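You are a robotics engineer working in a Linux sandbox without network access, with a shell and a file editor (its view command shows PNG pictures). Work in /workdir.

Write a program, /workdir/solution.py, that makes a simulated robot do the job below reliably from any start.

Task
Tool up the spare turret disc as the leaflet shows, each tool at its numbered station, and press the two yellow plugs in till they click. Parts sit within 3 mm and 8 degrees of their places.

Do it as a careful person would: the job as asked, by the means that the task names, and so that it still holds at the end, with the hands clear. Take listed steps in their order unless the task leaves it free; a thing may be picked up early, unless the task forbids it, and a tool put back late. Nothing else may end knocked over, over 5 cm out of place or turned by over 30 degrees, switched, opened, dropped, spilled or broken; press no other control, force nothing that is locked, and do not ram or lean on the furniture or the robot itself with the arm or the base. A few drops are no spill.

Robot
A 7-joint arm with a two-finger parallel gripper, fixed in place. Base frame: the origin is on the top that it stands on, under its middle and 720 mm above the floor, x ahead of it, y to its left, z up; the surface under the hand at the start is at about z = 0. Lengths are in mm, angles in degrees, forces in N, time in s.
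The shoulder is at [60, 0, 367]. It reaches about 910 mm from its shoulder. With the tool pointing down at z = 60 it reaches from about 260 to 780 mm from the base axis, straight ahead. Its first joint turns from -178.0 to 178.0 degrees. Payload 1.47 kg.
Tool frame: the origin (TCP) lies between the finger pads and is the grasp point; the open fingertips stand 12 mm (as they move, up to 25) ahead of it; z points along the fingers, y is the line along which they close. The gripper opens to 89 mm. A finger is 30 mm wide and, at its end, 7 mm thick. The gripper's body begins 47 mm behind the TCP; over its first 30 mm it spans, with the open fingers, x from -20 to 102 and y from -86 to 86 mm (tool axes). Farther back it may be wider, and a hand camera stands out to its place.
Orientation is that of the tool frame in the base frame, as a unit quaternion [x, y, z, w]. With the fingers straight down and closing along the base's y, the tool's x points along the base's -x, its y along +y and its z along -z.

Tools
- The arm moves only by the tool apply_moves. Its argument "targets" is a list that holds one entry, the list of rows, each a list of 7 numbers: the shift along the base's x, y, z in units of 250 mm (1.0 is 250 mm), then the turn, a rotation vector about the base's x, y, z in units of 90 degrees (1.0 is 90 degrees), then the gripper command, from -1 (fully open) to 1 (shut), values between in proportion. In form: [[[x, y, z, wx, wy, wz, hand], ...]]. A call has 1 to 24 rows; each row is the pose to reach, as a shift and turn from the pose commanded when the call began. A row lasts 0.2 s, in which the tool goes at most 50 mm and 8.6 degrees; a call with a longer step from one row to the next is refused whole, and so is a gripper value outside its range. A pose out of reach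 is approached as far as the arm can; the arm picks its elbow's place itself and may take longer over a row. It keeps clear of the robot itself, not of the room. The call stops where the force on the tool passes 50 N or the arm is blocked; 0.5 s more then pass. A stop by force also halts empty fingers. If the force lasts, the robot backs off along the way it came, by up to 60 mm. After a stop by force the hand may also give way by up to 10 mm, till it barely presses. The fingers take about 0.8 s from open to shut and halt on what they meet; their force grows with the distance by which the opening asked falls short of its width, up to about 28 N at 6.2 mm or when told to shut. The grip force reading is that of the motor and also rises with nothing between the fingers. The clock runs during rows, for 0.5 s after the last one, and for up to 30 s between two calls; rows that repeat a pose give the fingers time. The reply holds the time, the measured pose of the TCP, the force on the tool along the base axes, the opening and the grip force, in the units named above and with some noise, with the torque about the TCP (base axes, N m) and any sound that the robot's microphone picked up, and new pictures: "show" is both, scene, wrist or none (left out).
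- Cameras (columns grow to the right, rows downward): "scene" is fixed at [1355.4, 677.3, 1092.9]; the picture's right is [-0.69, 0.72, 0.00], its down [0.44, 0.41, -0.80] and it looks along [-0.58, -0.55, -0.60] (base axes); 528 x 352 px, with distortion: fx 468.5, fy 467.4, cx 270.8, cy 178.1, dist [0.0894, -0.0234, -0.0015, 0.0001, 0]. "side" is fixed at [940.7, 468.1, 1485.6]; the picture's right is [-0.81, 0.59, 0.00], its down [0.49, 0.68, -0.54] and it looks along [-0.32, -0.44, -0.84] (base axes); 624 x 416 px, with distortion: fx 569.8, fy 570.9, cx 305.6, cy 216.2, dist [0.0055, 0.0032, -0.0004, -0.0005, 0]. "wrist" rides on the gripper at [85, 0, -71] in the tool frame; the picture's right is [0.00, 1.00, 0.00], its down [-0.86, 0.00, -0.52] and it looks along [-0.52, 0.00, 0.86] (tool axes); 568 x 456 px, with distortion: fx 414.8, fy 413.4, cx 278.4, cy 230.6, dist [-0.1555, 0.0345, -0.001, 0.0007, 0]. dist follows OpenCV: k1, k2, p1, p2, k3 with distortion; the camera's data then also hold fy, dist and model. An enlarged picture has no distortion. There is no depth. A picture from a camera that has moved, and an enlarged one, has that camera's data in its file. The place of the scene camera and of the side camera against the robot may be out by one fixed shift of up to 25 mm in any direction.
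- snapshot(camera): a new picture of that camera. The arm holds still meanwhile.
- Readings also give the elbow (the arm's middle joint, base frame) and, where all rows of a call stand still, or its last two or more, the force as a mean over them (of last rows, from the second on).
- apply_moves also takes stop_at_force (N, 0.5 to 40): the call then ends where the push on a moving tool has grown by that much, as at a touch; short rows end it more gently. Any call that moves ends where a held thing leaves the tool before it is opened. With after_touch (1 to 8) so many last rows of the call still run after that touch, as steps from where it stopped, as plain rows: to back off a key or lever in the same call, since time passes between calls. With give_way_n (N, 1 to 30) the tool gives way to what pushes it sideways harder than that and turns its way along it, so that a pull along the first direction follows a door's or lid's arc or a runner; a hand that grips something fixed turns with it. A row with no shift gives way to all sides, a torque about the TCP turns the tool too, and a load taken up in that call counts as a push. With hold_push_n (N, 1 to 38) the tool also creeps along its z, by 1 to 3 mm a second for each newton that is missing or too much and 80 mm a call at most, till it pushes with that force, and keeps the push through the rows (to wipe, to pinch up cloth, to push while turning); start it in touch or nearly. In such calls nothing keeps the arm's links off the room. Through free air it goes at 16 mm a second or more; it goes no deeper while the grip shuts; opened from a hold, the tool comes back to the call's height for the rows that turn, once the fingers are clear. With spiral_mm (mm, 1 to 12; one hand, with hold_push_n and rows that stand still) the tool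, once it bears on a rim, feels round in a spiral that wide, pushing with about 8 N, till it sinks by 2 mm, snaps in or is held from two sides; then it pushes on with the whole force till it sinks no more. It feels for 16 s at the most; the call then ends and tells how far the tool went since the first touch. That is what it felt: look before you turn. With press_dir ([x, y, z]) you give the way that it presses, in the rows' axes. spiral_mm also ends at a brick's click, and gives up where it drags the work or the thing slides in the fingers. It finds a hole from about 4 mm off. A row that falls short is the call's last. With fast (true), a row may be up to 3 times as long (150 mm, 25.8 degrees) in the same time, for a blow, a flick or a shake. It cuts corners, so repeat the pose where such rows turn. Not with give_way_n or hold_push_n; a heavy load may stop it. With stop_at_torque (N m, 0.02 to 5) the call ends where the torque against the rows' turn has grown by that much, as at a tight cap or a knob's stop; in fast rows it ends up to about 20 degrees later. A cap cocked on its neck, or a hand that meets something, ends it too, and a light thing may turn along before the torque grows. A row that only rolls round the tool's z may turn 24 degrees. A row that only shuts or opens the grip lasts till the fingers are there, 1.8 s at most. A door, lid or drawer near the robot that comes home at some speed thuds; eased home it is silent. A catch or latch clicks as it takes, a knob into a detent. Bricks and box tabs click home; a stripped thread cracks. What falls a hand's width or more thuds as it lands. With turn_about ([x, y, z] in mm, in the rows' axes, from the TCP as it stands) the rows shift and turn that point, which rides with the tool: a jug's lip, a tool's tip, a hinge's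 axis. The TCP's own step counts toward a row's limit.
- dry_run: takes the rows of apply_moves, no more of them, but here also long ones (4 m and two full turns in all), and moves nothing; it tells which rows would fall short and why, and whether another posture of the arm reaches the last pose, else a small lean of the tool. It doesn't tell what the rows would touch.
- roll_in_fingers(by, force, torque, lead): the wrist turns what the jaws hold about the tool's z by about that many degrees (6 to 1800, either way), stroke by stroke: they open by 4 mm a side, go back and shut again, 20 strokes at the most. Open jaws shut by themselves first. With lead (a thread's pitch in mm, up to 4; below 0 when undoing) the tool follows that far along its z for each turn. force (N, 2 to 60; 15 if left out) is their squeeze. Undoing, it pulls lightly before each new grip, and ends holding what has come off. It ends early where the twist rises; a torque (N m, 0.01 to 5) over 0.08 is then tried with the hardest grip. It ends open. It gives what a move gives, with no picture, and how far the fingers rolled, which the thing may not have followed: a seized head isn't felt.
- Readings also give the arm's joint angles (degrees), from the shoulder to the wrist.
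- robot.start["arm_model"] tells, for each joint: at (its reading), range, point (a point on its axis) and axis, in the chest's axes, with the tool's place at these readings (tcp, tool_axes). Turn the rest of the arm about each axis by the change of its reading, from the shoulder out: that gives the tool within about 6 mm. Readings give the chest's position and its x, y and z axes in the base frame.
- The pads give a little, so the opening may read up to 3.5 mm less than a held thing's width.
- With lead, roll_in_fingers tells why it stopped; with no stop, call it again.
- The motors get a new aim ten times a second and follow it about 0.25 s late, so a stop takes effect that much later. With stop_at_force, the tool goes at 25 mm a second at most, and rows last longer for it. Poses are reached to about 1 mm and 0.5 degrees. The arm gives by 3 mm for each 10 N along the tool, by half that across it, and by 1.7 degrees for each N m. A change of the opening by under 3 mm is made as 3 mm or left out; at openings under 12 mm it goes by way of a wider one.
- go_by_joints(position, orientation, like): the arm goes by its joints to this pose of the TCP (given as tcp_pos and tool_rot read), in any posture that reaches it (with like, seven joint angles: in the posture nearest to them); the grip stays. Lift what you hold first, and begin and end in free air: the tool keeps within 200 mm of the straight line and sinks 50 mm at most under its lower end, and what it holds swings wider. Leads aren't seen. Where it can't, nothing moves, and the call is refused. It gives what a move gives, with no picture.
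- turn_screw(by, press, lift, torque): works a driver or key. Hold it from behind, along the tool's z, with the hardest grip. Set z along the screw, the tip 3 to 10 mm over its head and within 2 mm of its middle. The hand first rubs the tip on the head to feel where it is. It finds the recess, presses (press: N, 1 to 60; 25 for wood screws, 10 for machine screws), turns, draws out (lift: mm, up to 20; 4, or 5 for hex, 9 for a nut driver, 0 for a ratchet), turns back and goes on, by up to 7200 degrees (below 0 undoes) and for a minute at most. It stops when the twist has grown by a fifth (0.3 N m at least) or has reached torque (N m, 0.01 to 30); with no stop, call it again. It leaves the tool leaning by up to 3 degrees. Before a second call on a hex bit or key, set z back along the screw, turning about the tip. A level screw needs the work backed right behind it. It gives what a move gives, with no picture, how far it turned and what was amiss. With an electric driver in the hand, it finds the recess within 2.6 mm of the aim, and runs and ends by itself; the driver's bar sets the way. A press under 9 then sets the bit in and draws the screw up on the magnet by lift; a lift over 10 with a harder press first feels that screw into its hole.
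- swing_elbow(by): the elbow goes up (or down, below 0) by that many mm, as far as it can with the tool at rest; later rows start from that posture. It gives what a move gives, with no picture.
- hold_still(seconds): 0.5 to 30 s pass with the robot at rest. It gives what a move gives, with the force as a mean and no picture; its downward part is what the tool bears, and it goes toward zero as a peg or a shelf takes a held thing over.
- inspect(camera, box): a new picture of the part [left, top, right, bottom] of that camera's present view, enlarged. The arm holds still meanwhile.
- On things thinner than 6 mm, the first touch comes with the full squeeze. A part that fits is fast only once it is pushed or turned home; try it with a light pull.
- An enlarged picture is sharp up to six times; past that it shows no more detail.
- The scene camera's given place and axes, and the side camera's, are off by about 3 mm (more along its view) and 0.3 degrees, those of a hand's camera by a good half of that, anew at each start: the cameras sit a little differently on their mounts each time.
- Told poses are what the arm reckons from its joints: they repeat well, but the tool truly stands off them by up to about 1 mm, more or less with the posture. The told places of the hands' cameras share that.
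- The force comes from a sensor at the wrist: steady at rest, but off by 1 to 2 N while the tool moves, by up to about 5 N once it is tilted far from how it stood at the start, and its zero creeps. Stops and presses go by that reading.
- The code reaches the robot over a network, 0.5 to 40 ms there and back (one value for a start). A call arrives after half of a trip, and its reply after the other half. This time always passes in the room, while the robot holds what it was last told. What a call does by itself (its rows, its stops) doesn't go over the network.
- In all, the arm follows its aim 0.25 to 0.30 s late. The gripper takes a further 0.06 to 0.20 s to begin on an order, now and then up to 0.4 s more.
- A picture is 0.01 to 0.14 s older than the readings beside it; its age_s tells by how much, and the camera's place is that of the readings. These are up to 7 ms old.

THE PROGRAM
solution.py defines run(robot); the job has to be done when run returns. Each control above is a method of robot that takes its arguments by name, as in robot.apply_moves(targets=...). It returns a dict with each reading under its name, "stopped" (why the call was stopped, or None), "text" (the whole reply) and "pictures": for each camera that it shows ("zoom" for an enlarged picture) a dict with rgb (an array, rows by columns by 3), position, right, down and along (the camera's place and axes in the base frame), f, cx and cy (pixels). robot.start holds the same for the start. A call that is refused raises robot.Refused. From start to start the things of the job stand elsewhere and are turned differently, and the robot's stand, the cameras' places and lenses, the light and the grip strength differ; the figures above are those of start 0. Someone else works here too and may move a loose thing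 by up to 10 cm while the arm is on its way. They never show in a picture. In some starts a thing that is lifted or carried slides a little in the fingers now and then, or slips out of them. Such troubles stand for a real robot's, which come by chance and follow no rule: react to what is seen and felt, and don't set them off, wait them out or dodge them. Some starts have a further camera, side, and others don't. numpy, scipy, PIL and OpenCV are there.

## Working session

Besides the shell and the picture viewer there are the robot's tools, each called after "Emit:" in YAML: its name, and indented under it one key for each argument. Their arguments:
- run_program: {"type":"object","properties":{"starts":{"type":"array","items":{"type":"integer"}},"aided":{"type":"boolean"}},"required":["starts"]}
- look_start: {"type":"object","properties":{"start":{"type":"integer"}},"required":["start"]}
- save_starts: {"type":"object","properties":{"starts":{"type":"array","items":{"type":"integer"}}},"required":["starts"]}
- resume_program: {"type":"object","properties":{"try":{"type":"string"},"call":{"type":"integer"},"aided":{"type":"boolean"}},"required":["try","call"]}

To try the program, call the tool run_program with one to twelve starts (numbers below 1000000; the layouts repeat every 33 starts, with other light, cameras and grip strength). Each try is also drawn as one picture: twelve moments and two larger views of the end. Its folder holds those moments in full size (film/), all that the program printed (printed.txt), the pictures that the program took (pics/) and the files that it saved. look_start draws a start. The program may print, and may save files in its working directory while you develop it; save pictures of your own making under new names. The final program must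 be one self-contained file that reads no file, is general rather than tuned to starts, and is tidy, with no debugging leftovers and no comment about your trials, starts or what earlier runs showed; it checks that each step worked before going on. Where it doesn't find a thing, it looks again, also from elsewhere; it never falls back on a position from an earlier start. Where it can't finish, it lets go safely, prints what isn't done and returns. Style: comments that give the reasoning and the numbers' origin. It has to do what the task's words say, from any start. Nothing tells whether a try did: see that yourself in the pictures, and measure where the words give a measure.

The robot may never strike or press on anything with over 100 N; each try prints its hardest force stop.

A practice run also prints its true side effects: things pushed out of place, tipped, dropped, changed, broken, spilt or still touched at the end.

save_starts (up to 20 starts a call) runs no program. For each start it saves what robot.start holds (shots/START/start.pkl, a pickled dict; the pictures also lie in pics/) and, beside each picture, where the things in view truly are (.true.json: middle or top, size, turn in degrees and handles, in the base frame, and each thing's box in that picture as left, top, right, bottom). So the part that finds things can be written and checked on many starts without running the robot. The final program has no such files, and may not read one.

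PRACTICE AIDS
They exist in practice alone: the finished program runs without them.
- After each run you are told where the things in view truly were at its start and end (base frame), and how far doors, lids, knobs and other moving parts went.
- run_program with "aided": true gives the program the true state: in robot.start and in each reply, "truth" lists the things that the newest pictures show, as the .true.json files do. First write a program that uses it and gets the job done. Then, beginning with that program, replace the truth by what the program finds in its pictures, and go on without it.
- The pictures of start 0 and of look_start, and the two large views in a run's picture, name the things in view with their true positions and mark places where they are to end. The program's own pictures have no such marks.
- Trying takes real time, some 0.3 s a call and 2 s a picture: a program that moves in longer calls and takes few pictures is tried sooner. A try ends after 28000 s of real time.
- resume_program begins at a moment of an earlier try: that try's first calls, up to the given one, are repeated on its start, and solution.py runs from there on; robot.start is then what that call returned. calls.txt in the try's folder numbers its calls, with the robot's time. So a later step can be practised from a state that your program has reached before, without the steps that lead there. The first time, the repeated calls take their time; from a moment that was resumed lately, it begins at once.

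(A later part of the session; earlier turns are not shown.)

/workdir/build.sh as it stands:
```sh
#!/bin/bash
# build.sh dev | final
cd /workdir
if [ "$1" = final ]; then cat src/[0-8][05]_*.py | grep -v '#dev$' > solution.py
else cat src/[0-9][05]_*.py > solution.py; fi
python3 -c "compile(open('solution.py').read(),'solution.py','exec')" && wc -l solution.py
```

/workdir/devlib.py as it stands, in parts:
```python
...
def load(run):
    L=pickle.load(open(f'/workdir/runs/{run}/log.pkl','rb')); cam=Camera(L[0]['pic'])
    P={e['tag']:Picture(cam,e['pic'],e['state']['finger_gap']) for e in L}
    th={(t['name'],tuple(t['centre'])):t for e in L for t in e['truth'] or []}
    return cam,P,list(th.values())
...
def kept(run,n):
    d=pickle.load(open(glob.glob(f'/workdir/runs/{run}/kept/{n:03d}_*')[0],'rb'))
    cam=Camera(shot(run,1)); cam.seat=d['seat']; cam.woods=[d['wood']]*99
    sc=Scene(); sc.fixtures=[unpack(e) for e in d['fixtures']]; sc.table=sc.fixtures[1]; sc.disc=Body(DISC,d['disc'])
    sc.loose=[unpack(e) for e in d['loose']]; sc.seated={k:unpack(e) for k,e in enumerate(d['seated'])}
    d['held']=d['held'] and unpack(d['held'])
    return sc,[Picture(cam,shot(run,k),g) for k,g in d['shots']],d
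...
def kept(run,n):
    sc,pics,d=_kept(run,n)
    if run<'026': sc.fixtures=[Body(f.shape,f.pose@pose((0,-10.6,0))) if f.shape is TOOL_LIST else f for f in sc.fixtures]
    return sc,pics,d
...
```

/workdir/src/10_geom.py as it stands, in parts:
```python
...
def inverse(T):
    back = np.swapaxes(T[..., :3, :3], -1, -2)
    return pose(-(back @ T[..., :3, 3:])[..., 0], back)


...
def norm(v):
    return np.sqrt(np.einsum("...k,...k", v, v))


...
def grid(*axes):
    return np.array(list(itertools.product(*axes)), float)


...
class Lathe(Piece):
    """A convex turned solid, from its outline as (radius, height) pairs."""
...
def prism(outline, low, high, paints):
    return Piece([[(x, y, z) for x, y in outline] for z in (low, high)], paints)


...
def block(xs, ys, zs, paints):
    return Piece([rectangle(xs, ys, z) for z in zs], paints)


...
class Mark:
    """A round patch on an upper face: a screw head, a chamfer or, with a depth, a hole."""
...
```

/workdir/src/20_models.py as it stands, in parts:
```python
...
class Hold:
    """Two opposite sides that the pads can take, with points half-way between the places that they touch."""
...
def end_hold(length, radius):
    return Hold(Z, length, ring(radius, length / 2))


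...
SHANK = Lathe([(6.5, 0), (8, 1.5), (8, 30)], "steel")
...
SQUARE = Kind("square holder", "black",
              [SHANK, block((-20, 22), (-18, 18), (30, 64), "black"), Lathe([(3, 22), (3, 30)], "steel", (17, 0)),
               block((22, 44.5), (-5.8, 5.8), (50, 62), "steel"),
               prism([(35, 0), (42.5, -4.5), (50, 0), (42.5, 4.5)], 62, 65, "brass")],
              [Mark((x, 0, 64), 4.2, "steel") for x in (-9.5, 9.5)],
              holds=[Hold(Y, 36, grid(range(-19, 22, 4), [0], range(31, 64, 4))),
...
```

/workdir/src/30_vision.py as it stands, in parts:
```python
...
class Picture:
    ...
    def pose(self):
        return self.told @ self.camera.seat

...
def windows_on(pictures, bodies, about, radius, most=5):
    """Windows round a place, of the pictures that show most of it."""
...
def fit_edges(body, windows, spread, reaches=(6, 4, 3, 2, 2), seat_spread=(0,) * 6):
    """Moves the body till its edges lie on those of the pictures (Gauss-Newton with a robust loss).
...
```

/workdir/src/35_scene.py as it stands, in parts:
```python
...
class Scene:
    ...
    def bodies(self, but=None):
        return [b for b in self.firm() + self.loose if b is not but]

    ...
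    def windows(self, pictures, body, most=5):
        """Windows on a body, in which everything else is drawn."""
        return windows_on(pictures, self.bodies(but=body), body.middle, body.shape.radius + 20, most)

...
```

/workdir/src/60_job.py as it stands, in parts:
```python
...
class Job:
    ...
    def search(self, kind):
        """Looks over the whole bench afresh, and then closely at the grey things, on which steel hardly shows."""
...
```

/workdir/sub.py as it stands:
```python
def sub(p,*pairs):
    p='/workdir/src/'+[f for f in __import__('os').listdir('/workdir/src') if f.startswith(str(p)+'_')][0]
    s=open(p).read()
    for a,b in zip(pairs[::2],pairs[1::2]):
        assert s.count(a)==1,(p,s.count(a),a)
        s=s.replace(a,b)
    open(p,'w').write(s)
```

```bash
cd /workdir && cat src/20_models.py
```

```text
# -------------------------------------------------- what the things look like

# Each finish as mean and spread of its colour against the table's wood (see Picture.colours):
# first as it looks when lit from above, then in shade or on a side that mirrors the table.
FINISHES = {
    "wood": [((0.0, 0.0, 0.0), (0.13, 0.02, 0.03)), ((-0.35, 0.01, -0.02), (0.22, 0.045, 0.045))],
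    "alu": [((0.42, -0.19, -0.3), (0.13, 0.04, 0.025))],
    "aluside": [((-0.3, -0.13, -0.2), (0.2, 0.07, 0.06))],
    "paper": [((0.28, -0.14, -0.23), (0.15, 0.02, 0.02)), ((-0.3, -0.16, -0.24), (0.45, 0.06, 0.06))],
    "orange": [((0.0, 0.31, 0.2), (0.11, 0.08, 0.08)), ((-0.7, 0.42, 0.35), (0.28, 0.1, 0.13))],
    "slate": [((-0.14, -0.25, -0.34), (0.12, 0.025, 0.02))],
    "iron": [((-0.45, -0.33, -0.36), (0.18, 0.04, 0.03)), ((0.2, -0.2, -0.31), (0.25, 0.04, 0.03))],
    "hole": [((-1.1, 0.1, 0.0), (0.28, 0.35, 0.35))],
    "black": [((-0.65, -0.21, -0.31), (0.32, 0.035, 0.03)), ((-1.05, -0.05, -0.14), (0.16, 0.09, 0.07))],
    "steel": [((0.0, -0.21, -0.3), (0.3, 0.04, 0.03)), ((-0.4, -0.09, -0.14), (0.17, 0.055, 0.05)),
              ((-0.3, -0.05, -0.06), (0.12, 0.04, 0.05))],
    "brass": [((0.08, -0.01, 0.45), (0.2, 0.06, 0.15)), ((-0.62, 0.11, 0.58), (0.22, 0.09, 0.17))],
    "yellow": [((0.1, -0.06, 0.55), (0.13, 0.06, 0.17)), ((-0.3, 0.05, 1.0), (0.25, 0.07, 0.3))],
    "any": [],
}
PAINT = {name: k for k, name in enumerate(FINISHES)}

# All sizes below were measured with the hand's camera and by touch.

DISC_TOP = 50.0
STATION_RADIUS, PIN_RADIUS, NUMBER_RADIUS = 90.0, 107.0, 53.0


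def on_disc(station, radius=STATION_RADIUS):
    """Stations count anticlockwise from the disc's x axis."""
    return turn(Z, 45 * (station - 1)) @ (radius, 0, DISC_TOP)


DISC = Shape([block((-114, 114), (-114, 114), (0, 8), "iron"),
              Piece([ring(135, z, n=8) for z in (8, DISC_TOP)], ["aluside", "aluside", "alu"]),
              Lathe([(36.3, DISC_TOP), (36.3, 54.2)], "alu")],
             [Mark(on_disc(k), 8.8, "any", 30) for k in range(1, 9)]
             + [Mark(on_disc(k, PIN_RADIUS), 3.5, "any", 10) for k in (2, 6)], step=6)
HOLDER_RACK = Shape([block((-128, 128), (-75.5, 75.5), (0, 36), "orange")],
                    [Mark((x, y, 36), 9, "hole", 30) for x in (-99, -33, 33, 99) for y in (-40, 40)]
                    + [Mark((x, 57 * np.sign(x), 36), 3.5, "any", 10) for x in (-99, -33, 33, 99)], step=6)
TOOL_RACK = Shape([block((-108, 108), (-62, 62), (0, 32), ["any", "any", "slate"])],
                  [Mark((x, y, 32), r, "hole", 26.5) for x in (-84, -28, 28, 84) for y, r in ((-36, 6.8), (36, 10.8))],
                  step=6)


def sign_board(half_width, foot, back, top, depth, toe):
    """A printed board that faces along y and leans back, with the room that its stand takes."""
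    xs = (-half_width, half_width)
    return Shape([Piece([rectangle(xs, (-3, 0), foot), rectangle(xs, (-back - 3, -back), top)], "paper"),
                  Piece([rectangle(xs, (-depth, -4), 0), rectangle(xs, (-back - 5, -back - 4), top - 2)], "any"),
                  block(xs, (-depth, toe), (0, min(foot, 6)), "any")], step=8)


LEAFLET = sign_board(210, 1, 152, 265, 193, 0)
TOOL_LIST = sign_board(125, 26, 107, 230, 118, 20)

# The plate that the arm stands on, the arm's foot and the mast behind it, in the base frame.
MOUNT = Shape([block((-148, 139), (-134, 221), (0, 102), "any"), Lathe([(66, 100), (66, 400)], "any", (60, 0)),
               Lathe([(50, 100), (50, 400)], "any", (-100, 170))])


@dataclass(eq=False)
class Hold:
    """Two opposite sides that the pads can take, with points half-way between the places that they touch."""
    axis: np.ndarray
    width: float
    points: np.ndarray


def round_hold(radius, low, high):
    return Hold(Y, 2 * radius, grid([0], [0], np.arange(low + 0.5, high)))


def end_hold(length, radius):
    return Hold(Z, length, ring(radius, length / 2))


class Kind(Shape):
    """A kind of loose part.  Its origin is at its foot and z runs along its axis.

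    `rests` are the directions that point up when it lies or leans, as (tilt from z, heading).
    `twins` are the turns that leave its bulk as it was: end for end or, for a block, those of a cube.
    """

    def __init__(self, name, paint, pieces, marks=(), *, holds, rests, count=1, turned=True):
        super().__init__(pieces, marks)
        self.name, self.paint, self.holds, self.count, self.turned = name, paint, holds, count, turned
        self.rests = [swing(turn(Z, toward) @ turn(Y, tilt) @ Z, Z) for tilt, toward in [(0, 0), *rests]]
        self.length = self.corners[:, 2].max()
        points, _, paints, _ = self.skin
        self.heart = points[paints == PAINT[paint]].mean(0)
        turns = turn(X, [180]) if turned else Rotation.create_group("O").as_matrix()
        self.twins = pose(self.heart, turns[turns.trace(axis1=1, axis2=2) < 2.9]) @ pose(-self.heart)

    def oddness(self, poses):
        """The share of its evidence that a pose forfeits: most parts stand upright, and few are between rests."""
        off = angle_between(poses[:, None, 2, :3], np.array(self.rests)[:, 2]) if not self.turned else abs(
            angle_between(poses[:, None, 2, :3], Z) - angle_between(np.array(self.rests)[:, 2], Z))
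        return 0.06 * (off[:, 0] > 20) + np.minimum(off.min(1), 10) / 200


def drill(name, paint, length, point):
    return Kind(name, paint, [Lathe([(5, 0), (6, 1), (6, length - point), (0.3, length)], paint)],
                holds=[round_hold(6, 1, length - point)], rests=[(90, 0)])


SHANK = Lathe([(6.5, 0), (8, 1.5), (8, 30)], "steel")
PLUG = Kind("plug", "yellow",
            [Lathe([(7, 0), (8, 1), (8, 14)], "yellow"), Lathe([(16, 14), (16, 18)], "yellow"),
             Lathe([(9, 18), (9, 33), (8, 34)], "yellow")],
            holds=[round_hold(9, 18, 33), round_hold(16, 14, 18), round_hold(8, 1, 14), end_hold(34, 6)],
            rests=[(60, 0), (115, 0), (180, 0)], count=2)
SQUARE = Kind("square holder", "black",
              [SHANK, block((-20, 22), (-18, 18), (30, 64), "black"), Lathe([(3, 22), (3, 30)], "steel", (17, 0)),
               block((22, 44.5), (-5.8, 5.8), (50, 62), "steel"),
               prism([(35, 0), (42.5, -4.5), (50, 0), (42.5, 4.5)], 62, 65, "brass")],
              [Mark((x, 0, 64), 4.2, "steel") for x in (-9.5, 9.5)],
              holds=[Hold(Y, 36, grid(range(-19, 22, 4), [0], range(31, 64, 4))),
                     Hold(X, 42, grid([1], range(-16, 17, 4), range(31, 64, 4))), end_hold(64, 5)],
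              rests=[(90, 0), (90, 90), (90, -90), (54, 180), (55, 153), (55, -153), (180, 0)],
              count=2, turned=False)
ROUND = Kind("round holder", "black",
             [SHANK, Lathe([(20, 30), (20, 62.5), (18.5, 64)], ["black", "black", "steel", "black"])],
             [Mark((0, 0, 64), 11.8, "steel"), Mark((0, 0, 64), 10.3, "black", 28)],
             holds=[round_hold(20, 30, 62), round_hold(8, 2, 30), end_hold(64, 5)],
             rests=[(40, 0), (90, 0), (180, 0)], count=4)
SLEEVE = Kind("sleeve", "brass",
              [Lathe([(9, 0), (10, 1), (10, 26)], "brass"), Lathe([(14, 26), (14, 37), (13, 38)], "brass")],
              [Mark((0, 0, 38), 6.6, "hole", 40)],
              holds=[round_hold(14, 26, 37), round_hold(10, 1, 26), end_hold(38, 8)],
              rests=[(81, 0), (180, 0)], count=4)
COUNTERSINK = Kind("countersink", "steel",
                   [Lathe([(5, 0), (6, 1), (6, 64)], "steel"),
                    Lathe([(6, 64), (12.5, 67), (12.5, 73), (0.3, 87)], "steel")],
                   holds=[round_hold(12.5, 67, 73), round_hold(6, 1, 64)], rests=[(84, 0)])
SPOT_DRILL = drill("spot drill", "steel", 79, 6)
TAP = Kind("thread tap", "black",
           [Lathe([(5, 0), (6, 1), (6, 65)], "black"), Lathe([(4.8, 65), (4.8, 76)], "black"),
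            Lathe([(6, 76), (6, 98), (4.5, 102)], "black")],
           holds=[round_hold(6, 1, 98)], rests=[(90, 0)])
TWIST_DRILL = drill("twist drill", "brass", 121, 4)
KINDS = [PLUG, SQUARE, ROUND, SLEEVE, COUNTERSINK, SPOT_DRILL, TAP, TWIST_DRILL]


@lru_cache
def hand_shape(gap):
    """The gripper at this opening, in the tool frame, up to the wrist; all but the fingers 3 mm too large."""
    tip = finger_tip(gap)
    inner, closed = gap / 2, 89 - gap
    knuckle_y, knuckle_z = 86 - 0.35 * closed, -68 + 0.38 * closed
    pieces = [block((-28, 28), (-54, 54), (-75, -44), "any"), block((-40, 40), (-54, 54), (-155, -72), "any"),
              Piece([ring(47, z, n=8) for z in (-290, -155)], "any"), block((-59, -32), (-25, 25), (-121, -77), "any"),
              block((72, 111), (-16, 16), (-102, -62), "any"), block((35, 88), (-16, 16), (-128, -82), "any")]
    for side in (1, -1):
        def span(a, b):
            return sorted((side * a, side * b))
        pieces += [block((-15, 15), span(inner, inner + 7), (tip - 38, tip), "any"),
                   block((-11, 11), span(inner + 7, inner + 14.5), (tip - 50, tip - 8), "any"),
                   Piece([rectangle((-14, 14), span(20, knuckle_y), knuckle_z - 8),
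                          rectangle((-14, 14), span(inner + 3, inner + 20), tip - 38)], "any")]
    return Shape(pieces)


def finger_tip(gap):
    """How far the tips stand ahead of the TCP: the fingers swing on 55 mm links."""
    return np.sqrt(55 ** 2 - (35.5 - (89 - gap) / 2) ** 2) - 30


def open_pads():
    """The pads of the open hand, in the tool frame; all is masked but the two edges that stand against the bench."""
    pieces = []
    for side in (1, -1):
        pieces += [block((-14.6, 15), sorted((side * 44.5, side * 46)), (-25, 10.85), "black"),
                   block((-14.59, 15), sorted((side * 45, side * 52)), (-34, 10.84), "any"),
                   block((10, 17), sorted((side * 43, side * 52)), (-34, 13), "any"),
                   block((-17, 17), sorted((side * 43, side * 52)), (-34, -19), "any")]
    return Shape(pieces, step=1.5)
```

```bash
cd /workdir && for r in runs/025_* runs/027_* runs/030_*; do grep -B3 "left after spiral" $r/log.txt | grep -v "^--\|\.\. the" | awk -v r=$(basename $r) '/ left [-0-9]/ {l=$1" "$2" "$4" "$5} /after spiral/ {print r, l, "->", $6}'; done | awk '$3<200' | cut -c1-100 | head -50; sed -n 1,5p runs/027_start36/calls.txt
```

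```text
025_start0 46 84.1 11.34 yellow[236.0, -> 4.84
025_start0 96 163.2 27.17 square[228.0, -> -0.63
025_start0 117 199.6 27.04 square[373.0, -> -0.19
025_start13 46 87.0 11.67 yellow[236.0, -> 5.17
025_start13 71 126.7 11.40 yellow[363.0, -> 5.30
025_start13 96 168.4 27.53 square[228.0, -> -0.78
025_start25 48 88.9 11.30 yellow[411.0, -> 4.50
025_start25 97 163.5 28.42 square[305.0, -> 0.32
025_start26 70 118.9 11.03 yellow[287.0, -> 4.52
025_start28 116 194.4 26.87 square[277.0, -> -1.03
025_start29 47 84.7 11.33 yellow[236.0, -> 4.73
025_start29 71 122.2 11.02 yellow[363.0, -> 4.82
025_start29 101 185.9 26.73 square[227.0, -> -0.87
025_start30 71 122.5 12.51 yellow[264.0, -> 9.30
025_start30 97 163.2 27.23 square[127.0, -> 6.03
025_start32 47 87.6 13.60 yellow[235.0, -> 6.31
025_start32 72 141.2 12.97 yellow[363.0, -> 6.17
025_start5 47 88.4 12.19 yellow[410.0, -> 5.69
025_start5 96 166.0 28.07 square[306.0, -> -3.33
027_start33 70 135.9 11.56 yellow[364.0, -> 4.96
027_start36 47 94.6 12.15 yellow[137.0, -> 5.65
027_start36 72 135.0 11.92 yellow[264.0, -> 4.71
027_start36 100 180.9 30.52 square[125.0, -> -1.26
027_start37 71 133.2 11.69 yellow[264.0, -> 4.70
027_start37 98 177.1 27.80 square[127.0, -> -0.63
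027_start39 47 92.1 11.24 yellow[136.0, -> 5.04
027_start39 72 132.0 12.65 yellow[262.0, -> 5.15
027_start40 47 94.3 11.34 yellow[237.0, -> 4.75
027_start41 70 136.5 11.13 yellow[364.0, -> 4.83
027_start41 97 197.0 27.35 square[227.0, -> -0.84
027_start42 48 94.4 11.48 yellow[411.0, -> 4.88
027_start43 71 128.9 11.71 yellow[186.0, -> 4.33
027_start43 96 182.0 11.16 yellow[313.0, -> 3.81
1 2.3 s apply_moves
2 5.8 s apply_moves
3 5.8 s snapshot
4 8.0 s apply_moves
5 8.1 s snapshot
```

```bash
cd /workdir && cat > solution.py <<'EOF'
import numpy as np
def run(robot):
    def show(tag, r):
        print(tag, r['time'], r['tcp_pos'], np.round(r['tool_rot'],3), r['wrist_force'], r['finger_gap'], (r['stopped'] or '')[:70])
    show('start', robot.start)
    def down(by, n, **o):
        return robot.apply_moves(targets=[[[0,0,-by*(k+1)/n/250,0,0,0,1] for k in range(n)]], **o)
    for k in range(2):
        try:
            r = down(6, 6, give_way_n=1.5, stop_at_force=12); show('ease', r)
            if k == 0: print(r['text'][-400:])
        except robot.Refused as e:
            print('refused', e); return
EOF
```

```text
(no output)
```

Emit:
resume_program:
  try: "025_start0"
  call: 96

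```text
start 0: the program ran to its end; ended at 166 s after 2 calls; force stops 0; side effects: turret turner is still touched; picture: runs/031_start0/film.png
truly, at the start (base frame, mm): round tool holder middle [432.0, -191.0, 35.0], turned -13.0 degrees; brass reducing sleeve middle [294.0, -125.0, 19.0], turned 72.0 degrees; spot drill middle [7.0, -286.0, 45.0], turned 180.0 degrees; round tool holder middle [432.0, -53.0, 32.0], turned 12.0 degrees; brass reducing sleeve middle [-109.0, -479.0, 19.0], turned 75.0 degrees; twist drill middle [119.0, -286.0, 66.0], turned 180.0 degrees; round tool holder middle [754.0, -137.0, 32.0], turned 8.0 degrees; brass reducing sleeve middle [-154.0, -392.0, 19.0], turned -99.0 degrees; countersink middle [12.0, -401.0, 44.0], turned 73.0 degrees; round tool holder middle [397.0, -495.0, 32.0], turned -135.0 degrees; brass reducing sleeve middle [235.0, -453.0, 19.0], turned 148.0 degrees; thread tap middle [63.0, -286.0, 56.0], turned 180.0 degrees; square turning holder middle [676.0, -399.0, 33.0], turned -19.0 degrees; square turning holder middle [567.0, -336.0, 33.0], turned 87.0 degrees; yellow blanking plug middle [618.0, -290.0, 39.0], turned 180.0 degrees; yellow blanking plug middle [684.0, -290.0, 39.0], turned 180.0 degrees
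truly, at the end (base frame, mm): round tool holder middle [432.0, -191.0, 35.0], turned -13.0 degrees; brass reducing sleeve middle [294.0, -125.0, 19.0], turned 72.0 degrees; spot drill middle [7.0, -286.0, 45.0], turned 180.0 degrees; round tool holder middle [432.0, -53.0, 32.0], turned 12.0 degrees; brass reducing sleeve middle [-109.0, -479.0, 19.0], turned 75.0 degrees; twist drill middle [119.0, -286.0, 66.0], turned 180.0 degrees; round tool holder middle [754.0, -137.0, 32.0], turned 8.0 degrees; brass reducing sleeve middle [-154.0, -392.0, 19.0], turned -99.0 degrees; countersink middle [12.0, -401.0, 44.0], turned 73.0 degrees; round tool holder middle [397.0, -495.0, 32.0], turned -135.0 degrees; brass reducing sleeve middle [235.0, -453.0, 19.0], turned 148.0 degrees; thread tap middle [63.0, -286.0, 56.0], turned 180.0 degrees; square turning holder middle [226.0, -206.0, 74.0], turned 135.0 degrees; square turning holder middle [567.0, -336.0, 33.0], turned 87.0 degrees; yellow blanking plug middle [364.0, -217.0, 53.0], turned -178.0 degrees; yellow blanking plug middle [236.0, -344.0, 53.0], turned 144.0 degrees
start 163.2 [235.1, -214.5, 107.0] [ 0.917 -0.376 -0.124 -0.048] [-0.8, 0.6, -4.3] 35.8 stopped in row 5: the force on the tool changed by as much as was aske
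ease 164.6 [235.0, -214.1, 107.4] [ 0.917 -0.376 -0.122 -0.047] [-0.1, 0.3, -4.6] 35.8 stopped in row 5: the force on the tool changed by as much as was aske
28.1
joint angles: [-38.1, 3.6, -11.6, 155.2, -1.6, 36.4, -3.8]
elbow: [108.0, -50.9, 656.0]
joints allow a turn about the tool's z of: [180.0, -170.0]
chest position: [-0.0, -0.1, 366.9]
chest axes: [[1.0, 0.0, 0.0], [0.0, 1.0, 0.0], [0.0, 0.0, 1.0]]
stopped in row 5: the force on the tool changed by as much as was asked; the commanded pose now lies on the row's line, as far along as the tool got
ease 166.4 [234.9, -214.3, 100.7] [ 0.917 -0.376 -0.124 -0.048] [-0.6, 0.1, -4.7] 35.8
```

```bash
cd /workdir && ./build.sh dev && cat devlib.py | head -60 && cat > t34.py <<'EOF'
import glob,re,pickle,numpy as np,collections
num=lambda s: np.array([float(v) for v in re.findall(r'-?\d+\.?\d*',s)])
rows=collections.defaultdict(list)
for run in sorted(glob.glob('runs/02[4567]_*')+glob.glob('runs/030_*')):
    L=open(run+'/log.txt').read().split('\n'); seat=None; last=None; n=None
    for i,l in enumerate(L):
        if '====' in l: seat=l.split('==== ')[1]
        m=re.search(r'kept (\d+) held',l)
        if m: n=int(m.group(1))
        if ' held (' in l and 'ERR [' in l: err=num(l.split('ERR')[1].split(']')[0])[:2]
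        if ' aim [' in l:
            aim=num(l.split('aim')[1].split(']')[0]); rest=L[i+1:i+14]
            a=[r for r in rest if ' after ' in r and 'spiral' not in r and 'twist' not in r.split('after')[1][:7]]
            if not a or sum(' aim [' in r for r in rest[:rest.index(a[0])]): continue
            d=pickle.load(open(glob.glob(run+'/kept/%03d_held.pkl'%n)[0],'rb'))
            kind=seat.split(' at ')[0]; key={'plug':'yellow','square holder':'square','round holder':'round ','sleeve':'brass ','countersink':'counte','spot drill':'spot d','thread tap':'thread','twist drill':'twist '}[kind]
            m=re.search(key+r'\[([^\]]*)\] y(-?\d+)',a[0])
            if not m: continue
            true=num(m.group(1))[:2]; yaw=np.radians(int(m.group(2))); u=np.array([np.cos(yaw),np.sin(yaw)])
            if kind=='square holder': true=true-15*u
            e=(d['about'][:2]+aim-err)-true   # where the part truly arrives, from its seat
            if np.abs(e).max()>4: continue
            tx=d['tool'][:2,0]/np.linalg.norm(d['tool'][:2,0]); ty=np.array([-tx[1],tx[0]]); out=true/np.linalg.norm(true)
            sp=any('after spiral' in r for r in rest[:rest.index(a[0])])
            rows[kind].append([e@tx,e@ty,e@u,e@[-u[1],u[0]],e@out,aim@tx,aim@out,sp,tx@u])
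np.set_printoptions(precision=2,suppress=True,linewidth=150)
print('tool x, tool y, part x, part y, outward, aim.tx, aim.out, spiral, tx.u')
for k,r in rows.items():
    r=np.array(r); print('%-14s %3d'%(k,len(r)), r.mean(0), r.std(0)[:5])
    if r[:,7].sum()>3: print('%-14s %3d'%('   spiral',r[:,7].sum()), r[r[:,7]>0].mean(0))
EOF
python3 t34.py
```

```text
2172 solution.py
import pickle,time,glob,os,sys
for _f in sorted(glob.glob('/workdir/src/[1-9][05]_*.py')):
    exec(compile(open(_f).read(),_f,'exec'))
def sheet(ims,cols,out='v/m.png',names=None):
    H=max(i.shape[0] for i in ims); W=max(i.shape[1] for i in ims)
    rows=(len(ims)+cols-1)//cols; M=np.zeros((rows*H,cols*W,3),np.uint8)
    for k,i in enumerate(ims):
        M[k//cols*H:k//cols*H+i.shape[0],k%cols*W:k%cols*W+i.shape[1]]=i
        if names: cv2.putText(M,str(names[k]),(k%cols*W+3,k//cols*H+14),0,0.45,(255,0,0),1)
    cv2.imwrite(out,M[...,::-1])
SH={'round':ROUND,'brass':SLEEVE,'spot':SPOT_DRILL,'twist':TWIST_DRILL,'countersink':COUNTERSINK,'thread':TAP,'square':SQUARE,'yellow':PLUG}
def load(run):
    L=pickle.load(open(f'/workdir/runs/{run}/log.pkl','rb')); cam=Camera(L[0]['pic'])
    P={e['tag']:Picture(cam,e['pic'],e['state']['finger_gap']) for e in L}
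    th={(t['name'],tuple(t['centre'])):t for e in L for t in e['truth'] or []}
    return cam,P,list(th.values())
def true_bodies(th):
    c=lambda n:np.array([t['centre'] for t in th if n in t['name']])
    yaw=[t['yaw'] for t in th if 'twist' in t['name']][0]+180; R=turn(Z,yaw)
    D=(c('twist')[0]+R@[181,6,0])*[1,1,0]
    B=[Body(Shape([block((-550,550),(-460,260),(-30,0),'wood')]),pose(D,R)),Body(MOUNT,np.eye(4)),Body(DISC,pose(D,R@turn(Z,90))),Body(HOLDER_RACK,pose(D+R@[285,30,0],R)),Body(TOOL_RACK,pose(D+R@[-265,30,0],R)),Body(TOOL_LIST,pose(D+R@[-230,-370,0],R))]
    for t in th:
        if t['name']=='leaflet':
            Q=turn(Z,t['yaw']+180); B.append(Body(LEAFLET,pose(np.array(t['centre'])*[1,1,0]+Q@[0,96.5,0],Q)))
        elif t['tilt'] in (0,180):
            S=SH[t['name'].split()[0]]; Q=turn(Z,t['yaw'])@turn(X,t['tilt']); B.append(Body(S,pose(t['centre']-Q@S.middle,Q)))
    return B
def draw(p,bodies,s=1,col=(0,255,0)):
    im=cv2.resize(p.rgb,None,fx=s,fy=s,interpolation=cv2.INTER_CUBIC) if s!=1 else p.rgb.copy()
    for b in bodies:
        P,_,_=b.shape.seen_edges(place(inverse(b.pose),p.eye))
        for u in p.pixels(place(b.pose,P)):
            if abs(u).max()<3000: cv2.circle(im,tuple(((u+.5)*s*8-4).astype(int)),5,col,-1,cv2.LINE_AA,3)
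    return im
fmt=_fmt; np.set_printoptions(suppress=True,linewidth=200)
import json
def shot(run,n):
    f=sorted(glob.glob(f'/workdir/runs/{run}/pics/*_wrist.json'),key=lambda f:int(f.split('/')[-1].split('_')[0]))[n]
    j=json.load(open(f)); j['rgb']=cv2.imread(f[:-4]+'png')[...,::-1].copy(); return j
def unpack(e):
    if isinstance(e[0],str): return Body(SHAPES[e[0]],e[1])
    l,w,_=e[0]; return Body(Shape([block((-l,l),(-w,w),(-30,0),'wood')]),e[1])
def kept(run,n):
    d=pickle.load(open(glob.glob(f'/workdir/runs/{run}/kept/{n:03d}_*')[0],'rb'))
    cam=Camera(shot(run,1)); cam.seat=d['seat']; cam.woods=[d['wood']]*99
    sc=Scene(); sc.fixtures=[unpack(e) for e in d['fixtures']]; sc.table=sc.fixtures[1]; sc.disc=Body(DISC,d['disc'])
    sc.loose=[unpack(e) for e in d['loose']]; sc.seated={k:unpack(e) for k,e in enumerate(d['seated'])}
    d['held']=d['held'] and unpack(d['held'])
    return sc,[Picture(cam,shot(run,k),g) for k,g in d['shots']],d
def seat6(cam): return np.r_[cam.seat[:3,3],rotation_vector(cam.seat[:3,:3])].round(2)
def crop(p,at,r=60,size=300,im=None):
    at=np.array(at,float); u=p.pixels(at); s=414*r/norm(at-p.eye)
    if not(0<u[0]<568 and 0<u[1]<456): return None
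    im=p.rgb if im is None else im; k=im.shape[0]/456; u=(u+.5)*k; s*=k
    return cv2.warpAffine(im,np.array([[size/2/s,0,size/2-u[0]*size/2/s],[0,size/2/s,size/2-u[1]*size/2/s]]),(size,size),flags=cv2.INTER_CUBIC)
def crops(pics,at,r=60,size=300,B=None): return [i for i in (crop(p,at,r,size,draw(p,B,3) if B else None) for p in pics) if i is not None]
def offline_job(sc,start):
    class A: pass
    j=Job.__new__(Job); j.scene=sc; j.arm=A(); j.arm.held=None; j.arm.kinematics=Kinematics(pickle.load(open(f'/workdir/shots/{start}/start.pkl','rb'))); j.setbacks=[]; j.random=np.random.default_rng(0); j.pressed=set()
    return j
tool x, tool y, part x, part y, outward, aim.tx, aim.out, spiral, tx.u
```

```bash
cd /workdir && sed -i "s/(r'kept (\\\\d+) held',l)/(r'kept (\\\\d+) held',l)/" t34.py && grep -n "aim\| after \|kept .* held" runs/027_start36/log.txt | head -12; python3 - <<'EOF'
import re
s=open('/workdir/t34.py').read()
print(s[s.index("if ' aim"):][:500])
EOF
```

```text
17: 43   90.5 kept 4 held pics [19]
20: 45   92.0 kept 5 held pics [20]
23: 46   93.0 aim [0.2 -0.2] short 0.00 
26: 48   98.2 left after spiral 5.65
29: 56  109.6 kept 6 after pics [21]
30: 56  109.6 after True 0.92 533.77 yellow[136.0, -344.0, 53.0] y133 T0
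39: 68  130.9 kept 9 held pics [25]
42: 70  132.3 kept 10 held pics [26]
45: 71  133.4 aim [-0.4 0.0] short 0.00 
48: 73  138.7 left after spiral 4.71
51: 82  150.6 kept 11 after pics [27]
52: 82  150.6 after True 0.93 481.02 yellow[264.0, -216.0, 53.0] y161 T0
if ' aim [' in l:
            aim=num(l.split('aim')[1].split(']')[0]); rest=L[i+1:i+14]
            a=[r for r in rest if ' after ' in r and 'spiral' not in r and 'twist' not in r.split('after')[1][:7]]
            if not a or sum(' aim [' in r for r in rest[:rest.index(a[0])]): continue
            d=pickle.load(open(glob.glob(run+'/kept/%03d_held.pkl'%n)[0],'rb'))
            kind=seat.split(' at ')[0]; key={'plug':'yellow','square holder':'square','round holder':'round ','sleeve':'brass ','c
```

```bash
cd /workdir && sed -i "s/^            if np.abs(e).max()>4: continue/            if np.abs(e).max()>4: print(run,kind,d['about'],aim,err,true) if len(rows)<1 and i<60 else 0; continue/" t34.py && python3 t34.py | head -5; sed -n 17,31p runs/027_start36/log.txt | cut -c1-170
```

```text
tool x, tool y, part x, part y, outward, aim.tx, aim.out, spiral, tx.u
 43   90.5 kept 4 held pics [19]
 43   90.5 held (0.66 (0.69 525.15)) choice 0 1.00 moved [-0.0 -0.2 -0.6] -0.37 ERR [-0.8 -0.7 0.5] T0/0
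 43   90.5 hole [0.2 -0.0 -0.0] 0.40 (0.77 22016.29)
 45   92.0 kept 5 held pics [20]
 45   92.0 held (0.66 (0.63 459.45)) choice 0 1.00 moved [0.0 -0.1 0.1] -0.09 ERR [-1.2 -0.2 0.5] T0/0
 45   92.0 hole [0.3 0.3 -0.0] 0.30 (0.80 20566.81)
 46   93.0 aim [0.2 -0.2] short 0.00 
 47   94.6 left 12.15 yellow[137.0, -345.0, 77.0] y133 T0
 48   98.2   .. the tool went since the first touch: [-0.8, 0.4, -6.4] stopped in row 8: it sank and bears again, or is held from two sides; the commanded pose is now the
 48   98.2 left after spiral 5.65
 53  106.9   .. heard: snap
 53  106.9 pressed 0.04 1
 56  109.6 kept 6 after pics [21]
 56  109.6 after True 0.92 533.77 yellow[136.0, -344.0, 53.0] y133 T0
 56  109.6 ==== plug at station 8
```

```bash
cd /workdir && sed -i "s/and 'spiral' not in r and 'twist' not in r.split('after')\[1\]\[:7\]/and ('after True' in r or 'after False' in r)/; s/^            if np.abs(e).max()>4: .*/            if np.abs(e).max()>4: continue/" t34.py && python3 t34.py
```

```text
tool x, tool y, part x, part y, outward, aim.tx, aim.out, spiral, tx.u
plug            82 [-0.37  0.12  0.27 -0.24 -0.34  0.03  0.04  0.57 -0.91] [0.88 1.02 0.87 1.03 0.86]
   spiral       47 [-0.14  0.13  0.05 -0.18 -0.12  0.05  0.05  1.   -0.9 ]
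square holder   82 [ 0.67 -0.17 -1.17  0.04  0.57  0.   -0.02  0.29 -0.15] [1.39 0.68 0.99 0.74 1.41]
   spiral       24 [ 1.51 -0.15 -1.76  0.17  1.51 -0.05 -0.05  1.   -0.63]
round holder   164 [0.12 0.03 0.11 0.01 0.15 0.08 0.11 0.16 0.11] [0.86 0.8  0.8  0.86 0.89]
   spiral       26 [ 0.5   0.17  0.22  0.01  0.67  0.16  0.3   1.   -0.01]
sleeve         164 [ 0.24 -0.01  0.02 -0.08  0.21  0.17  0.17  0.01  0.02] [0.63 0.63 0.6  0.69 0.64]
countersink     41 [ 0.29 -0.11  0.15  0.21  0.23  0.06 -0.01  0.    0.13] [0.83 0.62 0.66 0.82 0.81]
spot drill      51 [-0.32 -0.05  0.22 -0.32 -0.29  0.08  0.08  0.08  0.3 ] [1.15 0.66 0.73 1.09 1.09]
   spiral        4 [-2.35  0.06 -0.55 -2.28 -2.11  0.1   0.01  1.    0.2 ]
thread tap      41 [ 0.73 -0.03  0.48  0.58  0.71 -0.12 -0.17  0.    0.34] [1.13 0.66 0.89 0.94 1.03]
twist drill     40 [ 0.63 -0.03 -0.03  0.66  0.57  0.11  0.13  0.03 -0.18] [1.15 0.65 0.78 1.05 1.12]
```

```bash
cd /workdir && python3 - <<'EOF'
import json,glob
d=json.load(open(glob.glob('shots/3/pics/*wrist.true.json')[0]))
for f in glob.glob('shots/[345]/pics/*side.true.json'):
    d=json.load(open(f))
    for t in (d if isinstance(d,list) else d.get('things',[])):
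        if 'square' in t['name']: print({k:v for k,v in t.items() if k!='box'})
EOF
grep -h "close square holder.*T0/0" runs/02[457]*/log.txt runs/030*/log.txt | head -3
cat > t35.py <<'EOF'
exec(open('/workdir/devlib.py').read())
out=[];held=[]
for run in sorted(glob.glob('runs/027_*'))+sorted(glob.glob('runs/030_*')):
    run=run[5:]
    f=glob.glob(f'runs/{run}/kept/*_final.pkl')
    if not f: continue
    sc,P,d=kept(run,int(f[0].split('/')[-1][:3]))
    W=windows_on(P,sc.bodies(but=sc.disc),sc.disc.middle,150)
    disc=fit_edges(sc.disc,W,(0.8,0.8,0,0,0,0.2),(5,4,3,2))[0]
    for b in sc.seated.values():
        if b.shape is SQUARE:
            fit,m,_=fit_edges(b,sc.windows(P,b),(2,2,0.5,0,0,2),(5,4,3,2))
            e=(inverse(disc.pose@inverse(sc.disc.pose)@b.pose)@fit.pose)[:3,3]; out.append(e)
out=np.array(out); print(len(out),out.mean(0),out.std(0))
EOF
python3 t35.py
```

```text
{'name': 'square turning holder', 'centre': [635.0, -110.0, 33.0], 'size': [70.0, 36.0, 65.0], 'yaw': -23.0, 'tilt': 0, 'foot_top_z': [0.0, 65.0]}
{'name': 'square turning holder', 'centre': [227.0, -124.0, 33.0], 'size': [70.0, 36.0, 65.0], 'yaw': -90.0, 'tilt': 0, 'foot_top_z': [0.0, 65.0]}
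{'name': 'square turning holder', 'centre': [411.0, 315.0, 14.0], 'size': [70.0, 36.0, 65.0], 'yaw': 115.0, 'tilt': 54, 'foot_top_z': [-37.0, 65.0]}
{'name': 'square turning holder', 'centre': [676.0, 119.0, 33.0], 'size': [70.0, 36.0, 65.0], 'yaw': 30.0, 'tilt': 0, 'foot_top_z': [0.0, 65.0]}
{'name': 'square turning holder', 'centre': [303.0, -371.0, 41.0], 'size': [70.0, 36.0, 65.0], 'yaw': 123.0, 'tilt': 0, 'foot_top_z': [8.0, 73.0]}
{'name': 'square turning holder', 'centre': [403.0, -370.0, 33.0], 'size': [70.0, 36.0, 65.0], 'yaw': -141.0, 'tilt': 0, 'foot_top_z': [0.0, 65.0]}
105  184.4     close square holder [359 339  33] e[-0.4 0.9 -0.9] T0/0 dy1 (3373.38 0.65 0.53)
127  218.6     close square holder [270 -21  53] e[-0.1 0.5 -0.5] T0/0 dy0 0
 84  136.7     close square holder [364  -6  33] e[-0.4 0.8 -0.2] T0/0 dy-0 (3729.48 0.74 0.58)
38 [ 0.64386408 -0.05093118 -0.72117604] [0.27935037 0.19447782 0.26446234]
```

```bash
cd /workdir && cat sub.py && python3 - <<'EOF'
from sub import sub
sub(20, '''[SHANK, block((-20, 22), (-18, 18), (30, 64), "black"), Lathe([(3, 22), (3, 30)], "steel", (17, 0)),
               block((22, 44.5), (-5.8, 5.8), (50, 62), "steel"),
               prism([(35, 0), (42.5, -4.5), (50, 0), (42.5, 4.5)], 62, 65, "brass")],
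              [Mark((x, 0, 64), 4.2, "steel") for x in (-9.5, 9.5)],
              holds=[Hold(Y, 36, grid(range(-19, 22, 4), [0], range(31, 64, 4))),
                     Hold(X, 42, grid([1], range(-16, 17, 4), range(31, 64, 4))), end_hold(64, 5)],''',
'''[SHANK, block((-19, 23), (-18, 18), (30, 64), "black"), Lathe([(3, 22), (3, 30)], "steel", (17, 0)),
               block((23, 45.5), (-5.8, 5.8), (50, 62), "steel"),
               prism([(36, 0), (43.5, -4.5), (51, 0), (43.5, 4.5)], 62, 65, "brass")],
              [Mark((x, 0, 64), 4.2, "steel") for x in (-8.5, 10.5)],
              holds=[Hold(Y, 36, grid(range(-18, 23, 4), [0], range(31, 64, 4))),
                     Hold(X, 42, grid([2], range(-16, 17, 4), range(31, 64, 4))), end_hold(64, 5)],''')
EOF
python3 t35.py; cat src/10_geom.py
```

```text
def sub(p,*pairs):
    p='/workdir/src/'+[f for f in __import__('os').listdir('/workdir/src') if f.startswith(str(p)+'_')][0]
    s=open(p).read()
    for a,b in zip(pairs[::2],pairs[1::2]):
        assert s.count(a)==1,(p,s.count(a),a)
        s=s.replace(a,b)
    open(p,'w').write(s)
38 [-0.32851355 -0.05343027 -0.74149495] [0.27312472 0.20314042 0.26807504]
import itertools
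import re
from collections import Counter
from dataclasses import dataclass, field
from functools import cached_property, lru_cache, partial

import cv2
import numpy as np
from scipy.spatial.transform import Rotation, Slerp

# Lengths are in mm, angles in degrees, forces in N.  A pose is a 4x4 matrix.

# ------------------------------------------------------------------ geometry

X, Y, Z = np.eye(3)


def pose(at=(0, 0, 0), rot=np.eye(3)):
    """One pose, or a stack of them."""
    at = np.asarray(at, float)
    T = np.zeros((*np.broadcast_shapes(at.shape[:-1], rot.shape[:-2]), 4, 4))
    T[..., :3, :3], T[..., :3, 3], T[..., 3, 3] = rot, at, 1
    return T


def turn(axis, angle=1.0):
    """The rotation about `axis` by `angle` times its length; either may be a stack."""
    vector = np.asarray(axis, float) * np.asarray(angle, float)[..., None]
    return Rotation.from_rotvec(vector.reshape(-1, 3), degrees=True).as_matrix().reshape(*vector.shape, 3)


def rotation_vector(R):
    return Rotation.from_matrix(R).as_rotvec(degrees=True)


def swing(a, b):
    """The least rotation that takes the unit vector a to b."""
    axis = np.cross(a, b)
    return turn(unit(axis) if norm(axis) > 1e-6 else Y, angle_between(a, b))


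def inverse(T):
    back = np.swapaxes(T[..., :3, :3], -1, -2)
    return pose(-(back @ T[..., :3, 3:])[..., 0], back)


def place(T, points):
    """Points as the pose, or each pose of a stack, puts them."""
    points = np.asarray(points, float)
    if points.ndim == 1:
        return T[..., :3, :3] @ points + T[..., :3, 3]
    return points @ np.swapaxes(T[..., :3, :3], -1, -2) + T[..., None, :3, 3]


def nudged(T, about, twist):
    """The pose turned round the point `about` by the rotation vector twist[3:] and shifted by twist[:3]."""
    R = turn(twist[..., 3:])
    return pose(about + twist[..., :3] - (R @ about[..., None])[..., 0], R) @ T


def raised(T, by):
    return pose(np.multiply.outer(by, Z)) @ T


def norm(v):
    return np.sqrt(np.einsum("...k,...k", v, v))


def unit(v):
    return v / np.maximum(norm(v), 1e-9)[..., None]


def angle_between(a, b):
    return np.degrees(np.arccos(np.clip((a * b).sum(-1), -1, 1)))


def heading(v):
    return np.degrees(np.arctan2(v[..., 1], v[..., 0]))


def wrap(angle):
    return (angle + 180) % 360 - 180


def grid(*axes):
    return np.array(list(itertools.product(*axes)), float)


def in_lots(items, size):
    """Splits an array evenly, so that what is worked out for each lot stays small."""
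    return np.array_split(items, -(-len(items) // size)) if len(items) else []


def thinned(points, cell):
    """The first of the points in each cell of a grid."""
    return points[np.unique(points // cell, axis=0, return_index=True)[1]]


def ring(radius, z, at=(0, 0), n=24):
    a = (np.arange(n) + 0.5) * 2 * np.pi / n
    return np.column_stack([at[0] + radius * np.cos(a), at[1] + radius * np.sin(a), np.full(n, z)])


def spread_directions(n):
    """Unit vectors spread evenly over the sphere, on a golden-angle spiral."""
    z, a = 1 - (2 * np.arange(n) + 1) / n, np.arange(n) * np.pi * (3 - 5 ** 0.5)
    return np.column_stack([np.sqrt(1 - z * z) * np.cos(a), np.sqrt(1 - z * z) * np.sin(a), z])


DIRECTIONS = spread_directions(160)


class Piece:
    """A convex solid: a skin over a stack of rings, each counter-clockwise from above.

    `paints` names the finish of the bottom, of each band between two rings, and of the top.
    """
    bulge = 1.0

    def __init__(self, rings, paints):
        self.rings = rings = np.asarray(rings, float)
        paints = [paints] * (len(rings) + 1) if isinstance(paints, str) else paints
        ahead = np.roll(rings, -1, axis=1)
        quads = np.stack([rings[:-1], ahead[:-1], ahead[1:], rings[1:]], axis=2)
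        self.normals = unit(np.cross(ahead[1:] - rings[:-1], rings[1:] - ahead[:-1]))
        self.caps = [unit(np.cross(r[1] - r[0], r[2] - r[1])) * s for r, s in ((rings[0], -1), (rings[-1], 1))]
        self.faces = [(rings[0][::-1], self.caps[0], paints[0]), (rings[-1], self.caps[1], paints[-1])]
        for band, normals, paint in zip(quads, self.normals, paints[1:]):
            self.faces += [(quad, normal, paint) for quad, normal in zip(band, normals)]
        self.planes = np.array([[*normal, -normal @ corners[0]] for corners, normal, _ in self.faces])
        self.paints = np.array([PAINT[paint] for *_, paint in self.faces])
        self.corners = rings.reshape(-1, 3)
        self.middle = self.corners.mean(0)
        self.radius = norm(self.corners - self.middle).max()

    def distance(self, points):
        """Signed distance; too small off the edges, which errs on the safe side."""
        return (self.planes[:, :3] @ points.reshape(-1, 3).T + self.planes[:, 3:]).max(0).reshape(points.shape[:-1])

    def crossings(self, starts, rays, inset=0):
        """After how many of its lengths each ray goes in through each face's plane, and is out of the piece again."""
        rate = self.planes[:, :3] @ np.atleast_2d(rays).T + 1e-12
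        reach = -(self.planes[:, :3] @ np.atleast_2d(starts).T + self.planes[:, 3:] + inset) / rate
        return np.where(rate < 0, reach, -np.inf), np.where(rate > 0, reach, np.inf).min(0)

    def cast(self, starts, rays):
        """How many of its lengths each ray goes till it meets the piece (inf if never), and each face's plane."""
        entries, far = self.crossings(starts, rays)
        near = entries.max(0)
        return np.where((near < far) & (near > 0), near, np.inf), entries

    def edges(self):
        """Each edge's two ends and the normals of the two faces that meet there."""
        count = self.rings.shape[1]
        around = [np.tile(self.caps[0], (count, 1)), *self.normals, np.tile(self.caps[1], (count, 1))]
        for k, corners in enumerate(self.rings):
            corners = corners + (corners - corners.mean(0)) * (self.bulge - 1)
            yield from zip(corners, np.roll(corners, -1, axis=0), around[k], around[k + 1])
        for k, normals in enumerate(self.normals):
            yield from zip(self.rings[k], self.rings[k + 1], normals, np.roll(normals, 1, axis=0))


class Lathe(Piece):
    """A convex turned solid, from its outline as (radius, height) pairs."""
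    bulge = 1 / np.cos(np.pi / 24)  # puts the middles of a ring's 24 sides on the true circle

    def __init__(self, outline, paints, at=(0, 0)):
        super().__init__([ring(r, z, at) for r, z in outline], paints)
        self.at = at
        outline = np.array(outline, float)
        out = unit(np.diff(outline, axis=0)[:, ::-1] * [1, -1])
        self.lines = [(*n, -n @ p) for n, p in zip(out, outline)]
        self.low, self.high = outline[0, 1], outline[-1, 1]

    def distance(self, points):
        r, z = np.hypot(points[..., 0] - self.at[0], points[..., 1] - self.at[1]), points[..., 2]
        d = np.maximum(self.low - z, z - self.high)
        for nr, nz, offset in self.lines:
            d = np.maximum(d, nr * r + nz * z + offset)
        return d


def prism(outline, low, high, paints):
    return Piece([[(x, y, z) for x, y in outline] for z in (low, high)], paints)


def rectangle(xs, ys, z):
    return [(xs[0], ys[0], z), (xs[1], ys[0], z), (xs[1], ys[1], z), (xs[0], ys[1], z)]


def block(xs, ys, zs, paints):
    return Piece([rectangle(xs, ys, z) for z in zs], paints)


@dataclass
class Mark:
    """A round patch on an upper face: a screw head, a chamfer or, with a depth, a hole."""
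    at: tuple
    radius: float
    paint: str
    depth: float = 0

    def covers(self, points):
        off = points - self.at
        return (norm(off[..., :2]) < self.radius) & (abs(off[..., 2]) < 1)


class Shape:
    """Convex pieces and marks, with the points on their edges and faces that pictures are matched to."""

    def __init__(self, pieces, marks=(), step=2.5):
        self.pieces, self.marks, self.step = pieces, marks, step
        self.corners = np.vstack([p.corners for p in pieces])
        self.middle = (self.corners.min(0) + self.corners.max(0)) / 2
        self.radius = norm(self.corners - self.middle).max()

    def distance(self, points):
        return np.min([p.distance(points) for p in self.pieces], axis=0)

    def hidden(self, points, ways):
        """Which points the shape itself hides from someone looking back along `ways`."""
        crossings = (piece.crossings(points, ways, inset=0.25) for piece in self.pieces)
        return np.any([entries.max(0, initial=1.2) < far for entries, far in crossings], axis=0)

    def marked(self, points, paints):
        for mark in self.marks:
            paints = np.where(mark.covers(points), PAINT[mark.paint], paints)
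        return paints

    def surface(self, count, paints):
        """Evenly strewn points of the outside: places, normals, paints, and the area that each stands for."""
        fans = [(corners[0], b, c, normal, np.full(3, PAINT[paint])) for piece in self.pieces
                for corners, normal, paint in piece.faces if paint in paints for b, c in zip(corners[1:], corners[2:])]
        a, b, c, normals, paints = np.array(fans).transpose(1, 0, 2)
        areas = np.cumsum(norm(np.cross(b - a, c - a))) / 2
        along = (np.arange(count) + 0.5) / count * areas[-1]
        k = np.searchsorted(areas, along)
        out = np.sqrt((areas[k] - along) / np.diff(areas, prepend=0)[k])[:, None]
        across = (np.arange(count) * 0.618034 % 1)[:, None]
        points = a[k] + out * ((b - a)[k] + across * (c - b)[k])
        keep = self.distance(points + 0.3 * normals[k]) > 0
        paints = self.marked(points, paints[k, 0].astype(int))
        return points[keep], normals[k][keep], paints[keep], areas[-1] / count

    @cached_property
    def skin(self):
        """The surface points, and for each of DIRECTIONS the area that they show to it unhidden."""
        points, normals, paints, area = self.surface(520, set(PAINT) - {"any"})
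        return points, normals, paints, area * ~np.array([self.hidden(points, way) for way in DIRECTIONS])

    @cached_property
    def shell(self):
        """Points along the edges and over the faces, too close for a drill to pass, for telling what it would touch."""
        edges = [np.linspace(a, b, int(norm(b - a) / 4) + 2) for piece in self.pieces for a, b, *_ in piece.edges()]
        points = thinned(np.vstack([self.corners, *edges, thinned(self.surface(9000, PAINT)[0], 8)]), 3)
        return points[self.distance(points) > -0.5]

    @cached_property
    def edge_rows(self):
        edges = [edge for piece in self.pieces if piece.faces[1][2] != "any" for edge in piece.edges()]
        for mark in self.marks:
            rim = ring(mark.radius * Lathe.bulge, mark.at[2], mark.at)
            edges += [(a, b, Z, Z) for a, b in zip(rim, np.roll(rim, -1, axis=0))]
        rows = []
        for a, b, one, other in edges:
            length = norm(b - a)
            count = int(length / self.step + 0.71) or 1
            # Facets of a round face meet at 15 degrees; they show as an edge only in outline.
            crease = not 1e-3 < angle_between(one, other) < 20
            rows += [[*(a + (b - a) * (k + 0.5) / count), *((b - a) / length), *one, *other, crease, length / count]
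                     for k in range(count)]
        return np.array(rows)

    def seen_edges(self, eye):
        """Points, directions and lengths of the edges that show from `eye`, in the shape's frame."""
        rows = self.edge_rows
        ways = unit(eye - rows[:, :3])
        one, other = (ways * rows[:, 6:9]).sum(1), (ways * rows[:, 9:12]).sum(1)
        shows = (one * other < 0) | ((rows[:, 12] > 0) & (np.maximum(one, other) > 0))
        rows, ways = rows[shows], ways[shows]
        rows = rows[~self.hidden(rows[:, :3], ways)]
        return rows[:, :3], rows[:, 3:6], rows[:, 13]


@dataclass(eq=False)
class Body:
    """A shape at a pose.  A body that has moved is replaced by a new one."""
    shape: Shape
    pose: np.ndarray
    agreement: float = 1.0  # how well the pictures bore it out
    patches: dict = field(default_factory=dict)

    @property
    def middle(self):
        return place(self.pose, self.shape.middle)

    def patch(self, margin):
        """Its height on a 1 mm grid, widened by `margin` (narrowed if below 0), and that grid's first cell."""
        if 0 not in self.patches:
            corners = place(self.pose, self.shape.corners)[:, :2]
            low, high = np.floor(corners.min(0)).astype(int), np.ceil(corners.max(0)).astype(int) + 1
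            sky = 1000.0
            starts = place(inverse(self.pose), np.dstack([*np.mgrid[low[0]:high[0], low[1]:high[1]], np.full(high - low, sky)]))
            down = -self.pose[2, :3]
            fall = np.concatenate([np.min([piece.cast(some, down)[0] for piece in self.shape.pieces], axis=0)
                                   for some in in_lots(starts.reshape(-1, 3), 4000)]).reshape(high - low).clip(max=sky)
            heights = sky - fall
            for mark in self.shape.marks:
                heights[mark.covers(starts + fall[..., None] * down)] -= mark.depth
            self.patches[0] = heights.astype(np.float32), low
        if margin not in self.patches:
            (heights, low), pad = self.patches[0], abs(margin)
            brush = cv2.getStructuringElement(cv2.MORPH_ELLIPSE, (2 * pad + 1,) * 2)
            self.patches[margin] = (cv2.dilate if margin > 0 else cv2.erode)(np.pad(heights, pad), brush), low - pad
        return self.patches[margin]


class Relief:
    """The height of some bodies over the table.

    Near things the hand only ever moves straight up and down, so whatever is above it is clear all the way.
    """

    def __init__(self, bodies, margin=0):
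        patches = [body.patch(margin) for body in bodies if body.shape.corners[:, 2].max() > 0]  # all but the table
        bounds = np.array([end for patch, low in patches for end in (low, low + patch.shape)] or [(0, 0)])
        self.low = bounds.min(0) - 1  # a rim of bare table stands for all that lies outside
        self.heights = np.zeros(bounds.max(0) + 1 - self.low, np.float32)
        for patch, low in patches:
            there = self.heights[tuple(map(slice, low - self.low, low - self.low + patch.shape))]
            np.maximum(there, patch, out=there)

    def under(self, points):
        cells = [(points[..., k] + (0.5 - self.low[k])).astype(int) for k in (0, 1)]
        return self.heights.take(np.ravel_multi_index(cells, self.heights.shape, mode="clip"))

    def room(self, points):
        """How far a cloud of points, or each of a stack, can sink before it touches."""
        return (points[..., 2] - self.under(points)).min(-1)
```

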